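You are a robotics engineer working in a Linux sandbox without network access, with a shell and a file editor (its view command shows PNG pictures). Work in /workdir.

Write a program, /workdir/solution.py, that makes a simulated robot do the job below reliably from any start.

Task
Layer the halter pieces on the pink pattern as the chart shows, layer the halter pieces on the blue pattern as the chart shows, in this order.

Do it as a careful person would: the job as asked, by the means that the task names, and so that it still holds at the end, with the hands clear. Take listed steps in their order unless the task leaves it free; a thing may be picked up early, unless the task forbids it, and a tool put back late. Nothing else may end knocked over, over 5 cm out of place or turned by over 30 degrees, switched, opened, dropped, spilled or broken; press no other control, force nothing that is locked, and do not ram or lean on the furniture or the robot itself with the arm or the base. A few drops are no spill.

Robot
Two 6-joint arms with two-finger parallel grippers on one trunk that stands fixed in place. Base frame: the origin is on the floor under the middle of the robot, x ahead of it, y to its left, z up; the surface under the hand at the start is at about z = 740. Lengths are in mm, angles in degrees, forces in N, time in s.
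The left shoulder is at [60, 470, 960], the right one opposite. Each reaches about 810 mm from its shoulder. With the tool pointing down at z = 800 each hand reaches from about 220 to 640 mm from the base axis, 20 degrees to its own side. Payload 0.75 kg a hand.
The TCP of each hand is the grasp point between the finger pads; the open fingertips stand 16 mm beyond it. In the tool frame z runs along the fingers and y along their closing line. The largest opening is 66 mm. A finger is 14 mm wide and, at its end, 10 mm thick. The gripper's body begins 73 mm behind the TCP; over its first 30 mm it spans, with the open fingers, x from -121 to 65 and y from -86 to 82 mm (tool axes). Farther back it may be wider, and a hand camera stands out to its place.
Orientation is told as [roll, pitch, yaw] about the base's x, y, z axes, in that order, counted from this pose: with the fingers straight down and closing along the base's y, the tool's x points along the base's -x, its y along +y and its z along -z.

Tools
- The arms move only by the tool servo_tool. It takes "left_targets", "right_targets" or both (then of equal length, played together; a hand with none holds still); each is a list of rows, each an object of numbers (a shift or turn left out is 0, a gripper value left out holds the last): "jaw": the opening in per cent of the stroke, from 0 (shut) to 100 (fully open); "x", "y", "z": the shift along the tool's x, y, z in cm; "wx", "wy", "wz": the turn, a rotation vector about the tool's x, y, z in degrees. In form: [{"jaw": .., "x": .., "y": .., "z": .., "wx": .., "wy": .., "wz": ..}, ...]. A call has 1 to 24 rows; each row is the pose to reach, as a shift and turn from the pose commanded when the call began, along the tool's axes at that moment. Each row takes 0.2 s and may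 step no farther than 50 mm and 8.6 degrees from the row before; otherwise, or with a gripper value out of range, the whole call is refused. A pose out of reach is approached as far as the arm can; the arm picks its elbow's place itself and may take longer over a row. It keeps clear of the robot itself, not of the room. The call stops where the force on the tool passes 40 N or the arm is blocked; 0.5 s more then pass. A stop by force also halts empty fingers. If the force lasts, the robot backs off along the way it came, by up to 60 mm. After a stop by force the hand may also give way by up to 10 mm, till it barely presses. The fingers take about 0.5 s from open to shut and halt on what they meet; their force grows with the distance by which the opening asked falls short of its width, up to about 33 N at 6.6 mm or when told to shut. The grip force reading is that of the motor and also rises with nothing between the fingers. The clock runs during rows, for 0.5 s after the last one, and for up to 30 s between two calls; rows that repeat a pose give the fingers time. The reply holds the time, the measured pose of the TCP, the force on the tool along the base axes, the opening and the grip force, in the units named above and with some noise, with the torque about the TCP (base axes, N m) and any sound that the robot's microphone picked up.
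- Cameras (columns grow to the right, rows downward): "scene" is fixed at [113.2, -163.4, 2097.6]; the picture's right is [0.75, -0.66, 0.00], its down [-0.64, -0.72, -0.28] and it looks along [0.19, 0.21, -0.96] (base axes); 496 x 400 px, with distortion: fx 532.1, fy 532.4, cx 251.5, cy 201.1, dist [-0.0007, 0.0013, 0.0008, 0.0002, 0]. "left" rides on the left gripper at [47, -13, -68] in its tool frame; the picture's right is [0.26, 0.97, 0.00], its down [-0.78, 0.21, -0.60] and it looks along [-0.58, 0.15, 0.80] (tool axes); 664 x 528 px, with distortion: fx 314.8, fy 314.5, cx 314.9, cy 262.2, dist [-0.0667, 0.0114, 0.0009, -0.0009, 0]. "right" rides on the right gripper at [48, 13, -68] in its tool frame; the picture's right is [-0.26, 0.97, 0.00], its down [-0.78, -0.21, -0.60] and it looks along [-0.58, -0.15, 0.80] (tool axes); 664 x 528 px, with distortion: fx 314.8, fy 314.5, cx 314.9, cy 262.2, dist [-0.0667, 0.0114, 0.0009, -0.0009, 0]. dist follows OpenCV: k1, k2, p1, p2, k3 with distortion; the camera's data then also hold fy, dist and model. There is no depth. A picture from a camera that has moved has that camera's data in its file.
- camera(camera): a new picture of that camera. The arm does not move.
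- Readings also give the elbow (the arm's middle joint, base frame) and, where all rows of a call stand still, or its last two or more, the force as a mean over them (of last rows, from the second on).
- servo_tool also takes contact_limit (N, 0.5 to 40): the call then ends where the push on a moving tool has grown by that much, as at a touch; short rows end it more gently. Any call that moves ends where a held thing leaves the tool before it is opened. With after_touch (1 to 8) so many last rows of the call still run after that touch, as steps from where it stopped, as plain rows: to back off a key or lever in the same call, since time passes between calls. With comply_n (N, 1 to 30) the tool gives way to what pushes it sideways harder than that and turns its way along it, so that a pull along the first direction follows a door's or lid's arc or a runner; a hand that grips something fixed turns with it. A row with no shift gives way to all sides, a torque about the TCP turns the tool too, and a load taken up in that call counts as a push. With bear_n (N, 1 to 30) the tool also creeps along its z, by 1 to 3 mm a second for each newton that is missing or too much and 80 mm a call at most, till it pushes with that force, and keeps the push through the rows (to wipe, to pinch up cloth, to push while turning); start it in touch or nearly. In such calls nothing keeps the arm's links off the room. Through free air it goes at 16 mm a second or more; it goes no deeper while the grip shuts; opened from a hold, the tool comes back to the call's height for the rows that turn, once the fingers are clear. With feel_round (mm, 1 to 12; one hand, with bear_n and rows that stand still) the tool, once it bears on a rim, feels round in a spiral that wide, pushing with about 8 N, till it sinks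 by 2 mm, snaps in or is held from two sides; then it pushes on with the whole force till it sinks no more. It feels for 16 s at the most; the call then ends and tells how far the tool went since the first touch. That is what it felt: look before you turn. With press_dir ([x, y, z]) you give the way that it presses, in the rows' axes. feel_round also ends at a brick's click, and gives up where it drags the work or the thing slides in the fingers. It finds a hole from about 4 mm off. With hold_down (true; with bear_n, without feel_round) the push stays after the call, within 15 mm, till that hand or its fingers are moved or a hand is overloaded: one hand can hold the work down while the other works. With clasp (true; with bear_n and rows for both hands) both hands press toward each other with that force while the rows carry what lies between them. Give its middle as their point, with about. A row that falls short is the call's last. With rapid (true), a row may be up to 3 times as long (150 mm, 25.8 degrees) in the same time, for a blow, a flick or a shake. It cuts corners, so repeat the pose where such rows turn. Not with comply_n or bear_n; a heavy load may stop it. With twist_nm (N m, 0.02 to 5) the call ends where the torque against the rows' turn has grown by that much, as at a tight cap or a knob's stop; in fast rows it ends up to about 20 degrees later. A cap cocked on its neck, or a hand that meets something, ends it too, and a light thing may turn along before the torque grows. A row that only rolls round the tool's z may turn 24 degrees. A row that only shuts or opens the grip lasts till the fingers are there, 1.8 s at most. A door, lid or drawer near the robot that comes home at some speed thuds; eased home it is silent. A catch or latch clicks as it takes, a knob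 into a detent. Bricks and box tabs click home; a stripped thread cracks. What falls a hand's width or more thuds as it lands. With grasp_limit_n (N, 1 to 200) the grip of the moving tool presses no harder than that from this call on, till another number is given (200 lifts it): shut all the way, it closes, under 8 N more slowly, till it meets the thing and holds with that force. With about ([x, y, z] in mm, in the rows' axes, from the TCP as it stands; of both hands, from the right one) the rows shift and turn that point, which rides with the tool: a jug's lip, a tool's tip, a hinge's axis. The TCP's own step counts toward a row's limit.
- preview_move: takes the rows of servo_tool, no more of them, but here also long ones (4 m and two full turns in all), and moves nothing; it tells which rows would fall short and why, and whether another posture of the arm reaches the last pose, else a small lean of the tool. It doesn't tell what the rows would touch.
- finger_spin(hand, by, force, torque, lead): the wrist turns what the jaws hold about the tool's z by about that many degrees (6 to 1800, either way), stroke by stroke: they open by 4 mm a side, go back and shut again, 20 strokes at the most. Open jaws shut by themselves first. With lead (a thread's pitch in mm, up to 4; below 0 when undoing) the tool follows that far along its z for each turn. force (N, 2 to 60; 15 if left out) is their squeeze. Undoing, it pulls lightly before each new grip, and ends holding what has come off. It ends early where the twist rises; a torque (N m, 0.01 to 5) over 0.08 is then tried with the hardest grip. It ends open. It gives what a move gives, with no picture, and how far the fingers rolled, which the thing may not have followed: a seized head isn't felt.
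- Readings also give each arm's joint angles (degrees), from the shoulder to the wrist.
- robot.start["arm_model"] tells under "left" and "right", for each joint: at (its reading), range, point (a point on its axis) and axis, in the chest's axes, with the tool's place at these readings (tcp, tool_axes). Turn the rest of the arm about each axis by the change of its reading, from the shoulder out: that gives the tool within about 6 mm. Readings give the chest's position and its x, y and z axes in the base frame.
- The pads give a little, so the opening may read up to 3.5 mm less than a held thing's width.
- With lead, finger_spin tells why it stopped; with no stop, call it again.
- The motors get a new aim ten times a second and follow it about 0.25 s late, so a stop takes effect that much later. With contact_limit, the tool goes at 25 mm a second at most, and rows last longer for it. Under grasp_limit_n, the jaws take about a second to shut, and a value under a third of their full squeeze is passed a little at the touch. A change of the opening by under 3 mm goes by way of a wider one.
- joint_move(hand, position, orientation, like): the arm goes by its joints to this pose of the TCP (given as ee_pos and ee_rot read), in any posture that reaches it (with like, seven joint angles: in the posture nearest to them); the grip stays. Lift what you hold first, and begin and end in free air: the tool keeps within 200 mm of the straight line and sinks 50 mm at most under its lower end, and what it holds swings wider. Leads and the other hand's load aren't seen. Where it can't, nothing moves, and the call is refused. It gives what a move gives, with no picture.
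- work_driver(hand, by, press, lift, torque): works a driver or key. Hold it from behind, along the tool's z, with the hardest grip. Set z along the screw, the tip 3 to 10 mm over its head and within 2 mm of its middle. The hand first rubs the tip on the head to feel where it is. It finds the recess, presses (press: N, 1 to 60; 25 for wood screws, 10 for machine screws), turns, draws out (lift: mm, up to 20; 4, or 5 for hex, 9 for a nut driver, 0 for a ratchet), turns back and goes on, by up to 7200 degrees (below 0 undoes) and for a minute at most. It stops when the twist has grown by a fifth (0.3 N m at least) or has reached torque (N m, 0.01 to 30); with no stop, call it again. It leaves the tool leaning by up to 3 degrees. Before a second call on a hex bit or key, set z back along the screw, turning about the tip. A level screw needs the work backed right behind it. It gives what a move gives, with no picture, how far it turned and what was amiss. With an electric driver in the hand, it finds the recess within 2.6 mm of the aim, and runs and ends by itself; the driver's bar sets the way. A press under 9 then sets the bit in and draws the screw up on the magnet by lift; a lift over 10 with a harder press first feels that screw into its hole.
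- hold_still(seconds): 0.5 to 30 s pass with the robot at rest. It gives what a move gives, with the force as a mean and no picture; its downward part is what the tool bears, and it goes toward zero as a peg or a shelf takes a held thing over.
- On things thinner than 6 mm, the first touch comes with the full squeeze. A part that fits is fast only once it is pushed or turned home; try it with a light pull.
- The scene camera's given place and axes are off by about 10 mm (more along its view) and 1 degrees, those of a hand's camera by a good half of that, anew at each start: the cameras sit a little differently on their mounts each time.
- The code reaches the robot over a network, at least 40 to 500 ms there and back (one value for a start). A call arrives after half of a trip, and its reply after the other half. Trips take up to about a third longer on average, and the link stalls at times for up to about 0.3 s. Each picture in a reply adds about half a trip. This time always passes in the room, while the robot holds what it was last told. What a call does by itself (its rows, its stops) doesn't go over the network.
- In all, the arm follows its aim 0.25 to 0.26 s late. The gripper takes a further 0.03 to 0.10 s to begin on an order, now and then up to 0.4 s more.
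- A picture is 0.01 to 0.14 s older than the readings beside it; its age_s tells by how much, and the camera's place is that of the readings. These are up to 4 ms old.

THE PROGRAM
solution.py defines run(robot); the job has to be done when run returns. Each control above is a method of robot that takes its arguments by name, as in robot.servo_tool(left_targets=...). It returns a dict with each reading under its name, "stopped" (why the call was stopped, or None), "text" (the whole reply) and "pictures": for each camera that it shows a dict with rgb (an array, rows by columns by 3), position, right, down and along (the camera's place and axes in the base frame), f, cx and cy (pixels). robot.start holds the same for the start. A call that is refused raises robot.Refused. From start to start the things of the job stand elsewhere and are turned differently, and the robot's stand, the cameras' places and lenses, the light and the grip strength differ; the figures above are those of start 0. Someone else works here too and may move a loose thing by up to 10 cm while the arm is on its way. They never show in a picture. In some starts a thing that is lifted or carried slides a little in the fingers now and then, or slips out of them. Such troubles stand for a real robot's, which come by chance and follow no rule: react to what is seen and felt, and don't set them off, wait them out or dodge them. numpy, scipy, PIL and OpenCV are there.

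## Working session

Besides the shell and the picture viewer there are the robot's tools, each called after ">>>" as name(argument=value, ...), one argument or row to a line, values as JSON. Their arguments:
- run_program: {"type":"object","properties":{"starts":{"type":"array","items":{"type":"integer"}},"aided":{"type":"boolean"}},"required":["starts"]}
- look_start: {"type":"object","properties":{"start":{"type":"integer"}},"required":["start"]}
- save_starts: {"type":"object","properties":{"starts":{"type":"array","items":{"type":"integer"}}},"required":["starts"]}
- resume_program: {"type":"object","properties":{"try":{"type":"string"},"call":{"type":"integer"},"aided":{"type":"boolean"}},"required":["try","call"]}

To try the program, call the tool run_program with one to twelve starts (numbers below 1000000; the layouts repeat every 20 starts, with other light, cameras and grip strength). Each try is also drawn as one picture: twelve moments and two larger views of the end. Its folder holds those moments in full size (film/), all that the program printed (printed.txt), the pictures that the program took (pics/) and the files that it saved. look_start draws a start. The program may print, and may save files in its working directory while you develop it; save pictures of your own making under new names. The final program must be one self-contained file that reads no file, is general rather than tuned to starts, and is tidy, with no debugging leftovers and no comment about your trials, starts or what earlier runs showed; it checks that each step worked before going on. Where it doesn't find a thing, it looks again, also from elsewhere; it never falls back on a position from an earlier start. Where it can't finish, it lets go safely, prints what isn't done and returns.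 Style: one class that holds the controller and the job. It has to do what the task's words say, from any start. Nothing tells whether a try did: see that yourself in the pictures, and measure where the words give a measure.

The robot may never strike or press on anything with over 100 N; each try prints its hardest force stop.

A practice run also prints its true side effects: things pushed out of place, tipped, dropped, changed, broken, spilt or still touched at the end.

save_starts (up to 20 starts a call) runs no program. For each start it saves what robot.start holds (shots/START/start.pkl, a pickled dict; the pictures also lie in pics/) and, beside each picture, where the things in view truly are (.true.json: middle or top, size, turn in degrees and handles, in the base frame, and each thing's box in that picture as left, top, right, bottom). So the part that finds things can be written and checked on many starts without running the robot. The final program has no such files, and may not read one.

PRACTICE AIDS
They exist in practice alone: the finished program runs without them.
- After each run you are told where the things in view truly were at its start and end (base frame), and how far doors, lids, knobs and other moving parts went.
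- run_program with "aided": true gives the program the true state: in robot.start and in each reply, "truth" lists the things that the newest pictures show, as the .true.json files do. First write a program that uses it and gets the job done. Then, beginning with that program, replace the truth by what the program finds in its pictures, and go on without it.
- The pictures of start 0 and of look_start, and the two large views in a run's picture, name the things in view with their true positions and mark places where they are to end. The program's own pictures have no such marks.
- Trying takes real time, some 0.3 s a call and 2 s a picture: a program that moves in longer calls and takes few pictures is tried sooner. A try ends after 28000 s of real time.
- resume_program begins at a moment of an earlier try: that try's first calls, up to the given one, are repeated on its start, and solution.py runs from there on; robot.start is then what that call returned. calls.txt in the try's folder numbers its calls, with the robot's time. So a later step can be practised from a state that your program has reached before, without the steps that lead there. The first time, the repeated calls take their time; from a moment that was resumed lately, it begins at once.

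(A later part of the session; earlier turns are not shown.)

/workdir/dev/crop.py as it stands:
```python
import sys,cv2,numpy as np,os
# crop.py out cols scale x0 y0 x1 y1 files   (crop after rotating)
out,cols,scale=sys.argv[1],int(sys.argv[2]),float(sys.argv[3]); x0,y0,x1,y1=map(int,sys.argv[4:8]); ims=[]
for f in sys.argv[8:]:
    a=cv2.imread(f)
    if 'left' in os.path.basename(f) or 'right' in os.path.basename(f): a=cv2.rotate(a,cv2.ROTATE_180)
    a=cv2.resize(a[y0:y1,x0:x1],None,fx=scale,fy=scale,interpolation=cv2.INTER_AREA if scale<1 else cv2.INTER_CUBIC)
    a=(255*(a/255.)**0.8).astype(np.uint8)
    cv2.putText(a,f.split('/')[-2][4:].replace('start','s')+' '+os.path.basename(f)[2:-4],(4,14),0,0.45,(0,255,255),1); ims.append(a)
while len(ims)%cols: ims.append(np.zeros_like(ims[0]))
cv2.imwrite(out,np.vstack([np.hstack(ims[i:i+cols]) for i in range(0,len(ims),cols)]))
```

View /workdir/tmp/a.png

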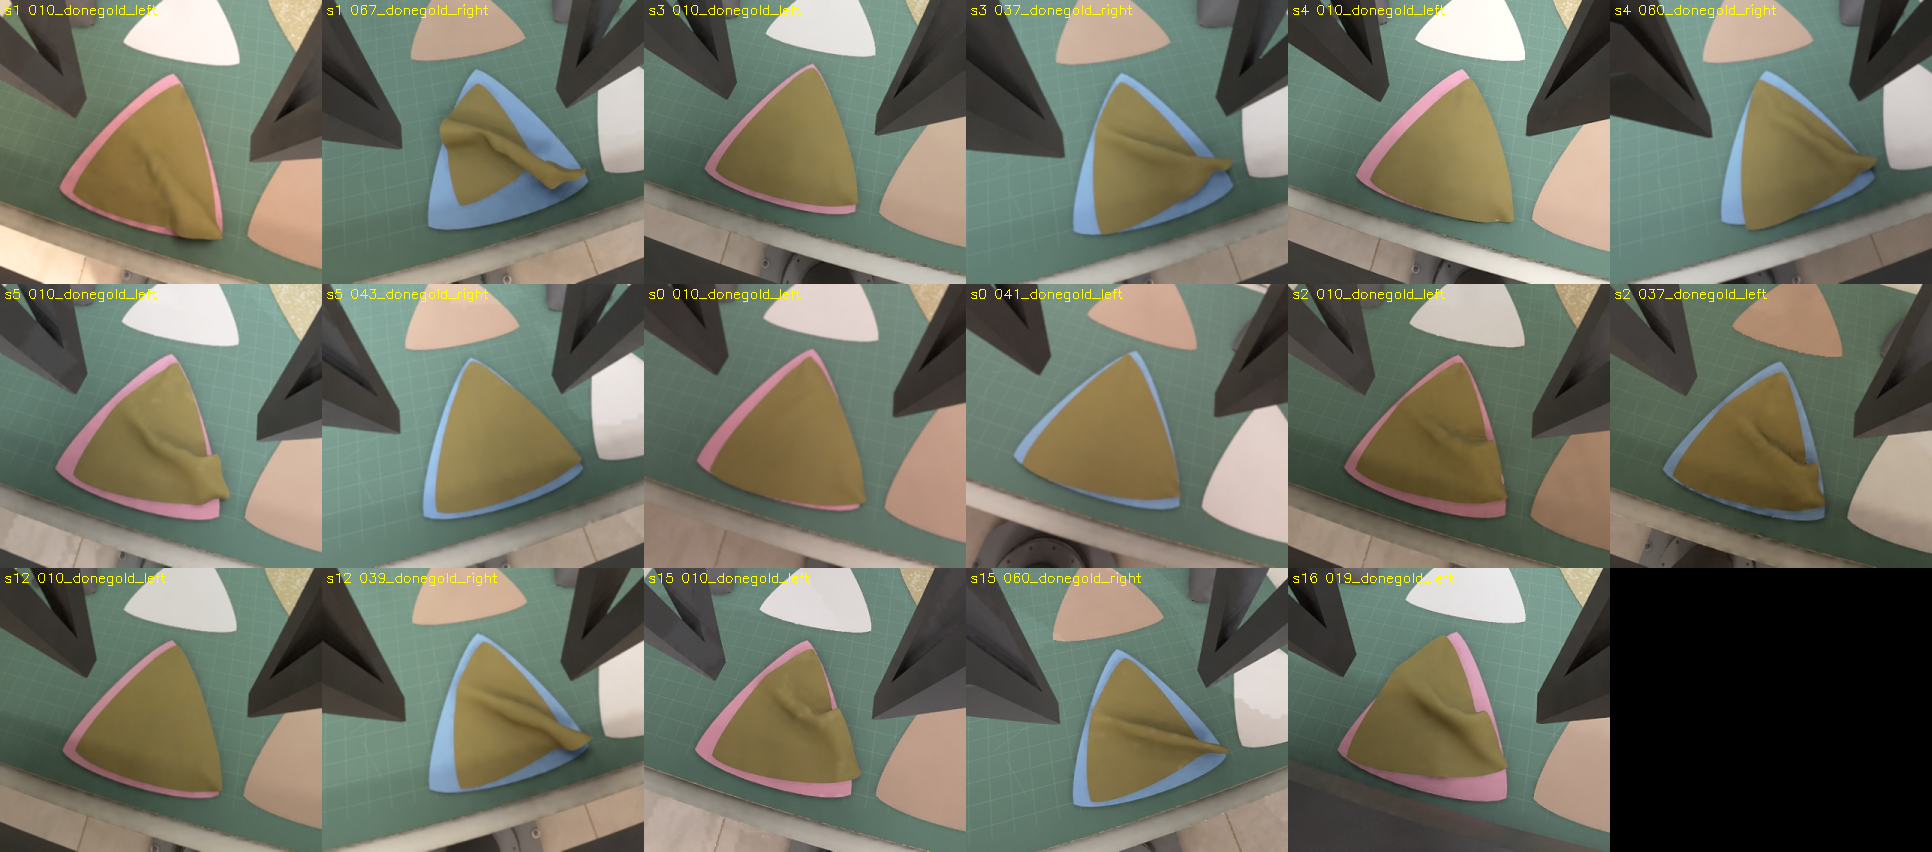

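```bash
cd /workdir; F=""; for s in 1 3 4 5 0 2 12 15 16; do F="$F $(ls runs/024_start$s/x_*.png | grep -B1 donegold | grep release | head -2)"; done; python dev/crop.py tmp/a.png 6 0.55 50 200 620 528 $F;  F=""; for s in 0 4 16 19; do F="$F $(ls runs/024_start$s/x_*.png | grep -E 'release|seegold' | head -8)"; done; python dev/crop.py tmp/b.png 8 0.42 50 100 620 528 $F
```

```text
(no output)
```

View /workdir/tmp/a.png

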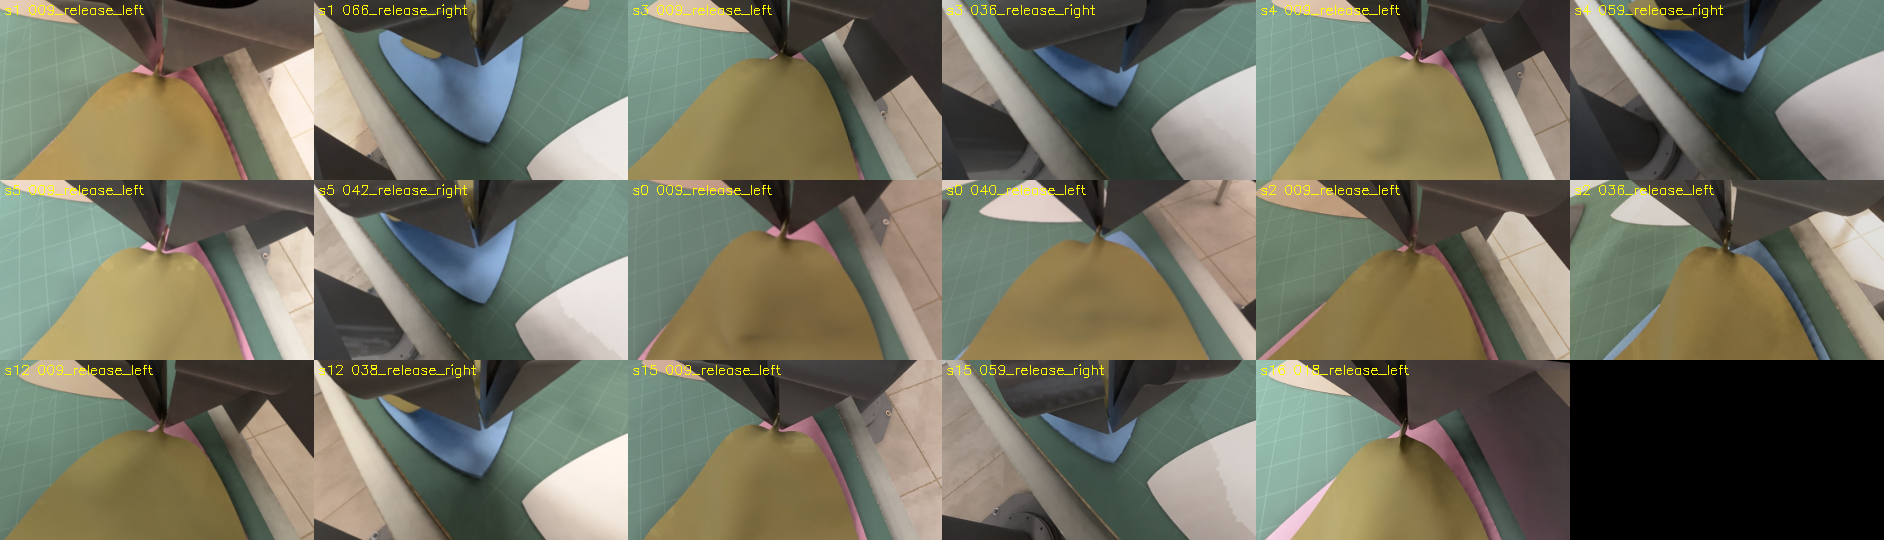

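View /workdir/tmp/b.png

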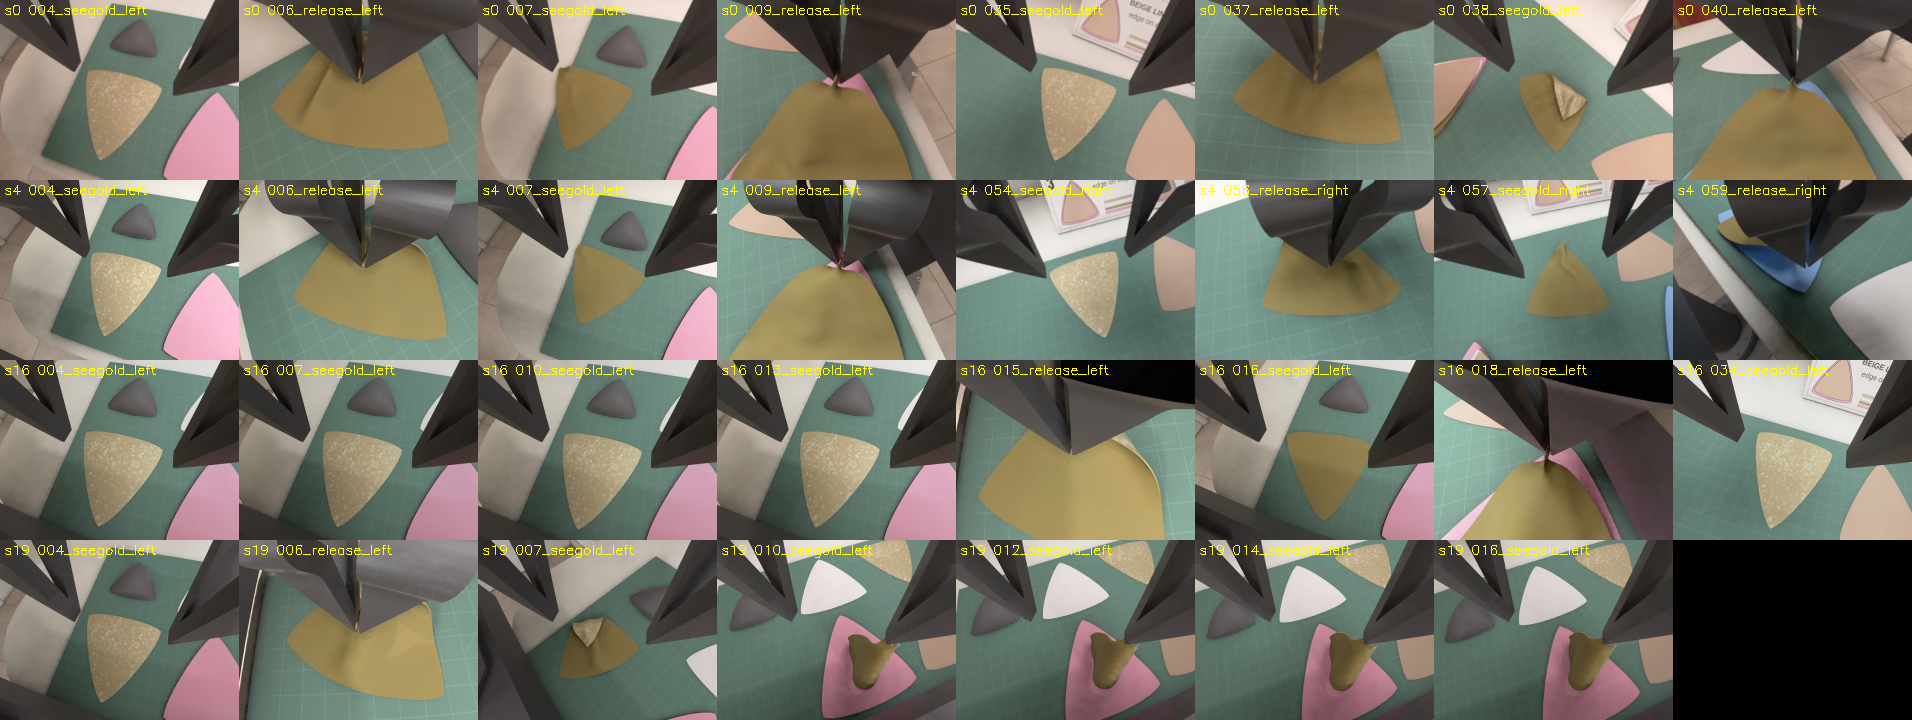

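```bash
cd /workdir && ls && ls dev && wc -l dev/p1.py dev/p2.py dev/p3.py dev/dbg.py && cat dev/p1.py
```

```text
dev
pics
runs
shots
solution.py
start0
tmp
core.py
crop.py
dbg.py
e1.py
e10.py
e11.py
e12.py
e13.py
e14.py
e15.py
e16.py
e17.py
e18.py
e19.py
e2.py
e3.py
e4.py
e5.py
e6.py
e7.py
e8.py
e9.py
fake.py
final.py
kin0.py
lib0.py
mk.sh
mont.py
p1.py
p2.py
p3.py
p3_old.py
show.sh
sim
tab.py
vis0.py
wlib.py
xlib.py
ylib.py
  548 dev/p1.py
  197 dev/p2.py
  423 dev/p3.py
   85 dev/dbg.py
 1253 total
"""Layers the halter pieces on the pink pattern and then on the blue one.

Lengths are in mm and angles in radians. A hand's pose is the middle between its fingertips with the tool's
axes. Places are told in the frame of the cutting mat's grid, which lies close to the robot's base frame.
"""
import itertools
from types import SimpleNamespace

import cv2
import numpy as np
from scipy import ndimage
from scipy.spatial.transform import Rotation

HANDS = ("left", "right")
PATTERNS = ("pink", "blue")
LAYERS = ("gold", "mesh", "lining", "cup")
JOINTS = [0, 1, 3, 4, 5, 6]
UP = np.array([0.0, 0.0, 1.0])
DOWNWARD = np.diag([-1.0, 1.0, -1.0])
STROKE = 66.0
TIP = np.array([3.8, 0.0, 16.0])
WRIST, REACH = 216.0, 583.0  # from the fingertips to the wrist, and from there to the shoulder at most
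WRIST_TURN = np.radians(158)
FRICTION = np.radians([[-0.15, -1.4, -0.4, -0.17, -0.35, -0.25], [0.15, 0.95, 0.4, 0.17, 0.35, 0.25]])

# Silhouette of a fingertip, from the middle of its end: pairs of points along three edges.
FINGER_EDGES = np.array([[[3.5, 0, 0], [-3.5, 0, 0]], [[-5.4, 0.1, -1.2], [-15.4, 2.8, -30]],
                         [[11.2, 14.4, -30], [5.2, 2.4, -1.2]]])

MAT_Z = 749.0
CARRY_Z = 935.0
STAND_X, STAND_Z = 160.0, 818.0  # the front edge and the top of the robot's own stand
GRID = np.array([19.95, 19.96])

# Half of a cloth piece's outline, from the apex round to the middle of the base.
HALF_OUTLINE = np.array([[75, 0], [71.6, 5], [66.4, 10], [53.4, 20], [38.3, 30], [21.1, 40], [2.2, 50],
                         [-19.3, 60], [-31.7, 65], [-46.3, 70], [-54.6, 72], [-63, 73], [-64.8, 70],
                         [-67.1, 65], [-68.7, 60], [-70.8, 50], [-72.3, 40], [-74.1, 20], [-74.8, 0]])
OUTLINE = np.vstack([HALF_OUTLINE, HALF_OUTLINE[-2:0:-1] * [1, -1]])
APEX = np.array([75.0, 0.0])
CENTROID = np.array([-17.0, 0.0])
AXLE = np.array([-45.0, 0.0])  # the point of a dragged piece that doesn't slide sideways
CLOTH_THICKNESS = 1.4

# Poses within a piece that put the apex, the left corner or the right corner (index -1) in the apex's place.
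CORNERS = np.array([[0.0, 0.0, 0.0], [-23.0, 9.5, 2.133], [-23.0, -9.5, -2.133]])
PATTERN_Z = MAT_Z + 4

# For turning a piece over: the hand's height and its lead over the piece's middle while dragging, and its last pitch.
TOW_HEIGHT, TOW_LEAD, FLIP_PITCH = 60.0, 38.0, np.radians(20)
FLIP_GAIN, HOME_HEIGHT, FAIR_TOW = 19.0, 30.0, 150.0
FINGER_ROOM = APEX + [[x, y] for x in (-12, -2) for y in (-34, -24, 24, 34)]

# Logarithms of colours against the mat's: red less green, blue less green, green; and the speckle.
TONES = {"mat": (0.0, 0.0, 0.0, 0.02), "glitter": (0.39, -0.15, 0.3, 0.03), "plain": (0.41, -0.43, -0.04, 0.005),
         "mesh": (0.31, 0.09, 0.58, 0.003), "lining": (0.48, -0.04, 0.21, 0.004), "cup": (0.32, 0.12, -0.58, 0.01),
         "pink": (0.68, 0.26, 0.16, 0.004), "blue": (0.02, 0.35, 0.29, 0.004)}
TONE_SPREAD = np.array([0.06, 0.06, 0.3, 0.012])
FACES = {"gold": ("glitter", "plain"), "mesh": ("mesh",), "lining": ("lining",), "cup": ("cup",),
         "pink": ("pink",), "blue": ("blue",)}
SIZES = {"gold": 1.0, "mesh": 1.0, "lining": 1.0, "cup": 0.722, "pink": 1.067, "blue": 1.067}

# The plan is a picture of the work area from above.
PLAN_CORNER, PLAN_CELL, PLAN_SHAPE = np.array([130.0, -700.0]), 2.0, (300, 700)


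def rotation(vector):
    return Rotation.from_rotvec(vector).as_matrix()


def rotvec(matrix):
    return Rotation.from_matrix(matrix).as_rotvec()


def unit(v):
    return v / np.linalg.norm(v, axis=-1, keepdims=True)


def wrap(value, period=2 * np.pi):
    return (value + period / 2) % period - period / 2


def turned(points, angle):
    c, s = np.cos(angle), np.sin(angle)
    return np.asarray(points) @ np.array([[c, s], [-s, c]])


def placed(points, pose):
    return turned(points, pose[2]) + pose[:2]


def within(points, pose):
    return turned(np.asarray(points) - pose[:2], -pose[2])


def joined(pose, part):
    return np.r_[placed(part[:2], pose), pose[2] + part[2]]


def inverse(pose):
    return np.r_[-turned(pose[:2], -pose[2]), -pose[2]]


def along(points, poses):
    """Points of a piece in each of its poses."""
    cos, sin, (x, y) = np.cos(poses[:, 2:]), np.sin(poses[:, 2:]), points.T
    return np.stack([cos * x - sin * y, sin * x + cos * y], -1) + poses[:, None, :2]


def trailing(axles, headings):
    """The poses of a piece from the places of its axle."""
    return np.column_stack([axles - AXLE[0] * np.column_stack([np.cos(headings), np.sin(headings)]), headings])


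def slack(height):
    """How far a corner comes back toward the piece when it is lifted."""
    return np.interp(height, [10, 25, 50, 60], [0, 5, 21, 30])


def raised(points, z):
    points = np.asarray(points, float)
    return np.concatenate([points, np.broadcast_to(z, points.shape[:-1])[..., None]], -1)


def tool_axes(yaw, tilt=0.0):
    """Fingers down, turned about the vertical, then tilted about their closing line."""
    return rotation(UP * yaw) @ rotation([0, tilt, 0]) @ DOWNWARD


def camera_axes(picture):
    u, _, v = np.linalg.svd(np.column_stack([picture["right"], picture["down"], picture["along"]]))
    return u @ v


def project(picture, place, axes, points):
    """Pixels of points; those outside the lens's field fall far off the picture."""
    local = (points - place) @ axes
    depth = np.maximum(local[..., 2], 1e-3)
    x, y = local[..., 0] / depth, local[..., 1] / depth
    k1, k2, p1, p2, k3 = picture.get("dist", np.zeros(5))
    r2 = np.minimum(x * x + y * y, 4.0)
    radial = 1 + r2 * (k1 + r2 * (k2 + r2 * k3))
    u = picture["f"] * (x * radial + 2 * p1 * x * y + p2 * (r2 + 2 * x * x)) + picture["cx"]
    v = picture.get("fy", picture["f"]) * (y * radial + p1 * (r2 + 2 * y * y) + 2 * p2 * x * y) + picture["cy"]
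    return np.where((r2 < 4.0)[..., None], np.stack([u, v], -1), -1e3)


def rays(picture, pixels):
    lens = np.array([[picture["f"], 0, picture["cx"]], [0, picture.get("fy", picture["f"]), picture["cy"]], [0, 0, 1]])
    flat = cv2.undistortPointsIter(np.asarray(pixels, float).reshape(-1, 1, 2), lens,
                                   np.asarray(picture.get("dist", np.zeros(5)), float), None, None, (3, 20, 1e-9))
    return raised(flat.reshape(-1, 2), 1.0)


def sample(image, pixels):
    flat = pixels.reshape(pixels.shape[0], -1, 2).astype(np.float32)
    values = cv2.remap(image, flat[..., 0], flat[..., 1], cv2.INTER_LINEAR)
    return values.reshape(pixels.shape[:-1] + image.shape[2:])


def rim(outline, count):
    """Evenly spaced points on a closed outline, with their outward normals."""
    closed = np.vstack([outline, outline[:1]])
    run = np.r_[0, np.cumsum(np.linalg.norm(np.diff(closed, axis=0), axis=1))]
    at = (np.arange(count) + 0.5) * run[-1] / count
    side = np.searchsorted(run, at) - 1
    along = unit(closed[side + 1] - closed[side])
    return closed[side] + along * (at - run[side])[:, None], np.column_stack([along[:, 1], -along[:, 0]])


BODY = np.vstack([rim(OUTLINE, 30)[0], rim((OUTLINE + CENTROID) / 2, 15)[0]])


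class GiveUp(Exception):
    """A step cannot be done."""


class Dropped(GiveUp):
    """What was held has left the fingers."""


class HalterJob:
    def __init__(self, robot):
        self.robot = robot
        self.state = robot.start
        self.arms = {hand: self.describe_arm(hand) for hand in HANDS}
        self.grid_origin = None
        self.cells = PLAN_CORNER + PLAN_CELL * np.stack(np.indices(PLAN_SHAPE), -1)
        self.plan = np.full(PLAN_SHAPE, -1)
        self.plan_worth = np.zeros(PLAN_SHAPE)
        self.stacks = {}

    # ---------------------------------------------------------------- kinematics

    def describe_arm(self, hand):
        model, chest = self.state["arm_model"][hand], np.array(self.state["chest position"])
        picture = self.state["pictures"][hand]
        tcp, axes = self.read_pose(hand)
        u, _, v = np.linalg.svd(np.array(model["tool_axes"]).T)
        arm = SimpleNamespace(
            name=hand, home=np.radians(model["at"])[JOINTS], limits=np.radians(model["range"])[JOINTS],
            points=np.array(model["point"])[JOINTS] + chest, pivots=unit(np.array(model["axis"])[JOINTS]),
            tcp=np.array(model["tcp"]) + chest, axes=u @ v, side=1.0 if hand == "left" else -1.0,
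            mount=axes.T @ (picture["position"] - tcp), mount_axes=axes.T @ camera_axes(picture),
            errors=np.zeros(24), expected=np.zeros(24), sightings=[], tip=TIP.copy(),
            band=FRICTION.copy(), slide=np.full(6, 0.5),
            command=(tcp, axes), jaw=STROKE, turn=np.zeros(3), mat=np.array([86.0, 114.0, 100.0]), load=None)
        arm.q = arm.aim = arm.home
        return arm

    def read_pose(self, hand):
        turn = Rotation.from_euler("xyz", self.state[hand + "_ee_rot"], degrees=True).as_matrix()
        return np.array(self.state[hand + "_ee_pos"], float), turn @ DOWNWARD

    @staticmethod
    def chain(arm, q):
        """The TCP, the tool's axes, and the joints' axes and places, as the robot itself reckons them."""
        axes, shift, pivots, points = np.eye(3), np.zeros(3), np.empty((6, 3)), np.empty((6, 3))
        for i, turn in enumerate(rotation(arm.pivots * (q - arm.home)[:, None])):
            pivots[i], points[i] = axes @ arm.pivots[i], axes @ arm.points[i] + shift
            axes = axes @ turn
            shift = points[i] - axes @ arm.points[i]
        return axes @ arm.tcp + shift, axes @ arm.axes, pivots, points

    def true_chain(self, arm, q):
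        """The same with the arm's errors: joint offsets, sag, and the turn and shift of its foot."""
        tcp, _, pivots, points = self.chain(arm, q)
        load = np.cross(pivots, tcp - points)[:, 2] / 400
        tcp, axes, pivots, points = self.chain(arm, q + arm.errors[:6] + arm.errors[6:12] * load)
        turn, foot = rotation(arm.errors[12:15]), arm.points[1]
        shift = foot + arm.errors[15:18] - turn @ foot
        return turn @ tcp + shift, turn @ axes, pivots @ turn.T, points @ turn.T + shift, load

    def tip_pose(self, arm, q=None):
        tcp, axes = self.true_chain(arm, arm.q if q is None else q)[:2]
        return tcp + axes @ (arm.tip + arm.errors[21:] - arm.expected[21:]), axes

    def camera_pose(self, arm, q):
        tcp, axes = self.true_chain(arm, q)[:2]
        return tcp + axes @ (arm.mount + arm.errors[21:]), axes @ rotation(arm.errors[18:21]) @ arm.mount_axes

    def solve(self, arm, place, axes, seed, as_read=False):
        """Joint readings for a pose of the fingertips, or of the TCP as read; and how far they miss it."""
        q = seed.copy()
        for _ in range(40):
            at, now, pivots, points = (self.chain if as_read else self.true_chain)(arm, q)[:4]
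            if not as_read:
                at = at + now @ (arm.tip + arm.errors[21:] - arm.expected[21:])
            miss = np.r_[place - at, 200 * rotvec(axes @ now.T)]
            if np.linalg.norm(miss) < 0.02:
                break
            jacobian = np.vstack([np.cross(pivots, at - points).T, 200 * pivots.T])
            step = np.linalg.solve(jacobian.T @ jacobian + 9 * np.eye(6), jacobian.T @ miss)
            q = np.clip(q + step / max(1, np.abs(step).max() / 0.4), *arm.limits.T)
        return q, np.linalg.norm(miss)

    # ---------------------------------------------------------------- motion

    def note(self, reply):
        self.state = reply
        for arm in self.arms.values():
            seed = np.radians(reply[arm.name + "_joint angles"])[JOINTS]
            arm.q = self.solve(arm, *self.read_pose(arm.name), seed, as_read=True)[0]

    @staticmethod
    def row(command, place, turn, jaw):
        tcp, axes = command
        values = np.r_[axes.T @ (place - tcp) / 10, np.degrees(rotvec(axes.T @ turn)), 100 * jaw / STROKE]
        return dict(zip(("x", "y", "z", "wx", "wy", "wz", "jaw"), values.tolist()))

    def send(self, arm, poses, **options):
        """Plays (TCP, axes, opening) rows as the robot reckons them; returns why it stopped, if it did."""
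        rows, (tcp, axes) = [], arm.command
        for place, turn, jaw in poses:
            spin = rotvec(axes.T @ turn)
            parts = int(max(np.linalg.norm(place - tcp) / 48, np.linalg.norm(spin) / np.radians(8.3))) + 1
            rows += [(tcp + (place - tcp) * k / parts, axes @ rotation(spin * k / parts), jaw)
                     for k in range(1, parts + 1)]
            tcp, axes = place, turn
        for first in range(0, len(rows), 24):
            part = rows[first:first + 24]
            targets = [self.row(arm.command, *pose) for pose in part]
            self.note(self.robot.servo_tool(**{arm.name + "_targets": targets}, **options))
            arm.command, arm.jaw = part[-1][:2], part[-1][2]
            if self.state["stopped"]:
                self.start_afresh(arm)
                return self.state["stopped"]
        return None

    def start_afresh(self, arm):
        """After a stop the robot takes the measured pose for the commanded one."""
        arm.command, arm.aim, arm.slide = self.read_pose(arm.name), arm.q, np.full(6, 0.5)

    def led(self, arm):
        """The pose to command: each joint's aim is led by its friction, toward the way it last moved."""
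        return self.chain(arm, arm.aim + arm.band[0] + arm.slide * (arm.band[1] - arm.band[0]))[:2]

    @staticmethod
    def learn_friction(arm):
        short = arm.aim - arm.q
        share = np.where(arm.slide == 1, [[0.4], [1]], np.where(arm.slide == 0, [[1], [0.4]], 0.4))
        band = np.clip(arm.band + share * short, -0.07, 0.07)
        width = np.clip(band[1] - band[0], 0.4 * np.ptp(FRICTION, axis=0), 3 * np.ptp(FRICTION, axis=0))
        held = band[0] + arm.slide * (band[1] - band[0])
        arm.band = np.array([held - arm.slide * width, held + (1 - arm.slide) * width])

    def follow(self, arm, poses, jaw=None, rest=1, touching=False, **options):
        """Runs the fingertips through poses, a row each."""
        jaws = np.broadcast_to(arm.jaw if jaw is None else jaw, len(poses))
        rows = []
        for (place, axes), opening in zip(poses, jaws):
            q, miss = self.solve(arm, place, axes, arm.aim)
            if miss > 3:
                raise GiveUp(f"the {arm.name} hand cannot reach {np.round(place)}")
            arm.slide = np.clip(arm.slide + 3 * (q - arm.aim) / (arm.band[1] - arm.band[0]), 0, 1)
            arm.aim = q
            rows.append((*self.led(arm), opening))
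        stopped = self.send(arm, rows + rows[-1:] * rest, **options)
        if rest and not touching and not stopped:
            self.learn_friction(arm)
        return stopped

    @staticmethod
    def line(start, end, step=35.0, turn=0.12):
        spin = rotvec(start[1].T @ end[1])
        count = int(max(np.linalg.norm(end[0] - start[0]) / step, np.linalg.norm(spin) / turn)) + 1
        return [(start[0] + (end[0] - start[0]) * k / count, start[1] @ rotation(spin * k / count))
                for k in range(1, count + 1)]

    def aimed(self, arm):
        return self.tip_pose(arm, arm.aim)

    def move(self, arm, place, axes=None, step=35.0, **options):
        start = self.aimed(arm)
        end = np.asarray(place, float), start[1] if axes is None else axes
        return self.follow(arm, self.line(start, end, step), **options)

    def settle(self, arm, near=0.8, tries=4):
        """Urges on each joint that friction holds short of its aim."""
        for _ in range(tries):
            if np.linalg.norm(self.tip_pose(arm)[0] - self.aimed(arm)[0]) < near:
                break
            short = arm.aim - arm.q
            arm.slide = np.where(np.abs(short) > np.radians(0.07), short > 0, arm.slide).astype(float)
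            self.send(arm, [(*self.led(arm), arm.jaw)] * 2)
            self.learn_friction(arm)

    @staticmethod
    def stretch(arm, place, axes):
        return np.linalg.norm(place - WRIST * axes[:, 2] - arm.points[1])

    @staticmethod
    def outward(arm, point):
        """The distance and the bearing of a point from an arm's shoulder, seen from above."""
        x, y = np.asarray(point)[:2] - arm.points[1, :2]
        return np.hypot(x, y), np.arctan2(y, x)

    def leaned(self, arm, place, yaw=0.0, pitch=0.0, roll=0.0):
        """The tool's axes, leaned toward the shoulder as far as the reach demands."""
        axes = rotation([roll, 0, 0]) @ tool_axes(yaw, pitch)
        hinge = np.cross(UP, unit((arm.points[1] - place) * [1, 1, 0]))
        for angle in np.radians(np.arange(55)):
            if self.stretch(arm, place, rotation(hinge * angle) @ axes) < REACH:
                return rotation(hinge * angle) @ axes
        raise GiveUp(f"the {arm.name} hand cannot reach {np.round(place)}")

    def travel(self, arm, *stops, step=30.0, **options):
        """Goes through stops of (x, y, z, yaw, pitch, roll); angles left out are 0."""
        way = np.r_[self.aimed(arm)[0], arm.turn][None]
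        for stop in stops:
            stop = np.r_[stop, np.zeros(6 - len(stop))]
            count = int(max(np.linalg.norm((stop - way[-1])[:3]) / step, np.abs(stop - way[-1])[3:].max() / 0.12)) + 1
            way = np.vstack([way, np.linspace(way[-1], stop, count + 1)[1:]])
        for _ in range(2):
            stopped = self.follow(arm, [(row[:3], self.leaned(arm, row[:3], *row[3:])) for row in way[1:]], **options)
            reached = np.linalg.norm(way[:-1, :3] - self.tip_pose(arm)[0], axis=1).argmin() if stopped else -1
            arm.turn, way = way[reached, 3:], way[reached:]
            if arm.load and self.state[arm.name + "_opening"] < 0.6:
                raise Dropped(f"the {arm.load} piece slipped from the fingers")
            if not stopped:
                return
        raise GiveUp(f"the {arm.name} hand was stopped: {stopped[:90]}")

    def cross(self, arm, stop, **options):
        """Rises first, and goes to a stop over everything on the table."""
        place = self.aimed(arm)[0]
        rise = [np.r_[max(place[0], STAND_X + 60), place[1], 860, arm.turn]] if place[2] < 850 else []
        self.travel(arm, *rise, stop, **options)

    def park(self, arm):
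        if np.linalg.norm(self.aimed(arm)[0] - [330, 420 * arm.side, 960]) > 5:
            self.cross(arm, [330, 420 * arm.side, 960], step=45, rest=0)

    def other(self, arm):
        return self.arms[HANDS[arm.side > 0]]

    def grip(self, arm, opening, **options):
        self.note(self.robot.servo_tool(**{arm.name + "_targets": [{"jaw": 100 * opening / STROKE}]}, **options))
        arm.jaw = opening
        if self.state["stopped"]:
            self.start_afresh(arm)

    # ---------------------------------------------------------------- calibration

    def look(self, arm):
        """A picture from a hand at rest, with the camera's true pose; the mat's grid refines the arm's errors."""
        picture = self.robot.camera(camera=arm.name)["pictures"][arm.name]
        axes = camera_axes(picture) @ arm.mount_axes.T
        q = self.solve(arm, picture["position"] - axes @ arm.mount, axes, arm.q, as_read=True)[0]
        arm.q = q
        return self.register(arm, picture, q)

    def register(self, arm, picture, q):
        place, axes = self.camera_pose(arm, q)
        found = self.fit_grid(picture, place, axes, sure=len(arm.sightings) >= 3)
        if found is not None:
            axes, height, node = found
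            if self.grid_origin is None:
                self.grid_origin = place[:2] + node
            place = np.r_[place[:2] + wrap(self.grid_origin - place[:2] - node, GRID), MAT_Z + height]
            arm.sightings.append((q, place, axes))
            self.calibrate(arm)
        return self.view_of(arm, picture, place, axes)

    def calibrate(self, arm):
        spread = np.r_[np.radians([0.6, 0.5, 0.5, 3, 3, 3]), np.radians([0.4] * 6), np.radians([0.3] * 3), [6, 6, 3],
                       np.radians([0.4] * 3), [1.5] * 3]
        scale = np.r_[[1 / 0.3] * 3, [1 / np.radians(0.06)] * 3]
        for _ in range(3):
            normal, pull = np.diag(spread ** -2.0), (arm.expected - arm.errors) / spread ** 2
            for q, place, axes in arm.sightings[:6] + arm.sightings[6:][-24:]:
                _, tool, pivots, points, load = self.true_chain(arm, q)
                at, now = self.camera_pose(arm, q)
                joints = np.vstack([np.cross(pivots, at - points).T, pivots.T])
                foot = np.vstack([np.cross(np.eye(3), at - points[1]).T, np.eye(3)])
                zero = np.zeros((3, 3))
                jacobian = np.hstack([joints, joints * load, foot, np.eye(6, 3), np.block([[zero, tool], [tool, zero]])])
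                jacobian *= scale[:, None]
                miss = np.r_[place - at, rotvec(axes @ now.T)] * scale
                weight = 1 / np.sqrt(1 + miss @ miss / 50)
                normal += weight * jacobian.T @ jacobian
                pull += weight * jacobian.T @ miss
            arm.errors = arm.errors + np.linalg.solve(normal, pull)

    @staticmethod
    def mat_mask(rgb):
        red, green, blue = cv2.split(cv2.GaussianBlur(rgb.astype(np.float32), (0, 0), 1.5) + 4)
        return (green > 1.12 * red) & (green > 0.97 * blue) & (green > 35)

    def grid_lines(self, rgb):
        """Pixels on thin bright lines of the mat, with the lines' directions and strengths."""
        mat = cv2.erode(self.mat_mask(rgb).astype(np.uint8), np.ones((7, 7), np.uint8)) > 0
        light = cv2.GaussianBlur(np.log(rgb.astype(np.float32).sum(2) + 30), (0, 0), 1.2)
        gx, gy = cv2.Sobel(light, -1, 1, 0) / 8, cv2.Sobel(light, -1, 0, 1) / 8
        xx, yy, xy = (cv2.Sobel(light, -1, *order) / 4 for order in ((2, 0), (0, 2), (1, 1)))
        a, b = (yy - xx) / 2, -xy
        strength = np.hypot(a, b) - (xx + yy) / 2
        across = np.arctan2(b, a) / 2
        offset = (gx * np.cos(across) + gy * np.sin(across)) / np.maximum(strength, 1e-6)
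        ridge = mat & (xx + yy < 0) & (strength > 0.002)
        mean_a, mean_b, total = (cv2.GaussianBlur(v * strength * ridge, (0, 0), 2.5) for v in (a, b, np.hypot(a, b)))
        straight = np.hypot(mean_a, mean_b) / (total + 1e-12)
        v, u = np.nonzero(ridge & (np.abs(offset) < 0.6) & (straight > 0.7))
        best = np.argsort(-(strength * straight)[v, u])[:5000]
        v, u = v[best], u[best]
        pixels = np.column_stack([u + offset[v, u] * np.cos(across[v, u]), v + offset[v, u] * np.sin(across[v, u])])
        angle = np.arctan2(mean_b[v, u], mean_a[v, u]) / 2
        return pixels, np.column_stack([-np.sin(angle), np.cos(angle)]), strength[v, u]

    def fit_grid(self, picture, place, axes, sure):
        """The camera's axes, its height and the way to a grid node under it, or None without a clear grid."""
        pixels, along, strength = self.grid_lines(picture["rgb"])
        if len(pixels) < 400:
            return None
        sight = unit(rays(picture, pixels))
        planes = unit(np.cross(sight, rays(picture, pixels + along)))
        near = (sight @ axes[2]) < -0.45
        if near.sum() < 400:
            return None
        sight, planes = sight[near], planes[near]
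        trust = np.minimum(strength[near] / np.percentile(strength[near], 70), 1)
        each = np.arange(len(sight))

        # Each line's plane of sight holds one of the grid's two directions.
        askew = np.abs((planes @ axes.T)[:, :2]) / np.sqrt(np.maximum(1 - (sight @ axes.T)[:, :2] ** 2, 0.05))
        across = 1 - askew.argmin(1)
        trust = trust * (askew.min(1) < (0.15 if sure else 0.25))

        # Under the right turn and height the lines fall evenly spaced; their phase gives the node.
        span, few = np.radians([0] if sure else np.arange(-7.5, 8, 1.25)), np.nonzero(trust)[0][::1 if sure else 5]
        heights = place[2] - MAT_Z + np.arange(-6, 7) * (0.5 if sure else 2.0)
        members, best = np.eye(2, dtype=np.float32)[across[few]] * trust[few, None].astype(np.float32), -1
        for turn in rotation(np.stack(np.meshgrid(span, span, span), -1).reshape(-1, 3)) @ axes:
            seen = sight[few] @ turn.T
            slope = seen[np.arange(len(few)), across[few]] / -seen[:, 2] / GRID[across[few]]
            phase = np.outer(2 * np.pi * heights, slope).astype(np.float32)
            sums = np.cos(phase) @ members + 1j * (np.sin(phase) @ members)
            score = np.abs(sums).sum(1)
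            if score.max() > best:
                best, axes, height = score.max(), turn, heights[score.argmax()]
                node = np.angle(sums[score.argmax()]) / (2 * np.pi) * GRID

        for width in (4, 3, 2, 1.5, 1, 0.8, 0.8, 0.8):
            seen = sight @ axes.T
            hit = seen * (height / -seen[:, 2:])
            slant = np.eye(3)[across] + np.outer(hit[each, across] / height, UP)
            pixel = np.linalg.norm((slant @ axes)[:, :2], axis=1) * (hit @ axes[:, 2]) / picture["f"]
            miss = wrap(hit[each, across] - node[across], GRID[across]) / pixel
            jacobian = np.column_stack([np.cross(hit, slant), slant[:, 2], -np.eye(2)[across]]) / pixel[:, None]
            weight = trust / (1 + (miss / width) ** 2) ** 2
            normal = jacobian.T * weight @ jacobian + 1e-3 * np.eye(6)
            step = -np.linalg.solve(normal, jacobian.T * weight @ miss)
            axes, height, node = rotation(step[:3]) @ axes, height + step[3], node + step[4:]
        doubt = np.sqrt(np.diag(np.linalg.inv(normal)))
        if trust[np.abs(miss) < 1].sum() < 0.6 * trust.sum() or doubt[3:].max() > 0.7:
            return None
        return axes, height, node

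    def find_fingertips(self, arm, picture, opening):
        """Fits the fingertips' silhouettes, which tells how the camera sits on its mount; returns the fit's share."""
        steps = [np.linspace(0, 1, n)[:, None] for n in (6, 20, 20)]
        half = np.vstack([a + (b - a) * t for (a, b), t in zip(FINGER_EDGES, steps)]) + [0, opening / 2, 0]
        runs = np.vstack([np.tile(unit(b - a), (len(t), 1)) for (a, b), t in zip(FINGER_EDGES, steps)])
        points, runs = np.vstack([half, half * [1, -1, 1]]) + TIP, np.vstack([runs, runs * [-1, 1, -1]])

        def seen(shift, where=points):
            return project(picture, arm.mount + shift, arm.mount_axes, where)

        def normals_at(shift):
            along = unit(seen(shift, points + runs) - seen(shift))
            return np.column_stack([-along[:, 1], along[:, 0]])

        light = cv2.GaussianBlur(picture["rgb"].max(2).astype(np.float32), (0, 0), 0.9)
        shifts = np.stack(np.meshgrid(*[np.arange(-20, 21, 1.33)] * 3), -1).reshape(-1, 1, 3)
        pixels, normals, level = seen(shifts), normals_at(np.zeros(3)), np.log(light + 15)
        contrast = sample(level, pixels + 3.5 * normals) - sample(level, pixels - 3.5 * normals)
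        shift = shifts[np.argmax(np.clip(contrast, -0.4, 0.4).mean(1)), 0]
        for span in (5, 3, 2, 2):
            pixels, normals, t = seen(shift), normals_at(shift), np.arange(-span, span, 0.1)
            probe = pixels[:, None] + t[:, None] * normals[:, None]
            rise = sample(light, probe + 0.7 * normals[:, None]) - sample(light, probe - 0.7 * normals[:, None])
            miss = t[rise.argmax(1)]
            weight = np.clip(rise.max(1) / 10, 0, 1) / (1 + (2 * miss / span) ** 2) ** 2
            jacobian = np.column_stack([((seen(shift + d) - pixels) * normals).sum(1) for d in np.eye(3)])
            shift = shift + np.linalg.solve(jacobian.T * weight @ jacobian + np.eye(3), jacobian.T * weight @ miss)
        arm.errors[21:] = arm.expected[21:] = shift
        return np.mean((np.abs(miss) < 1.2) & (rise.max(1) > 2))
```

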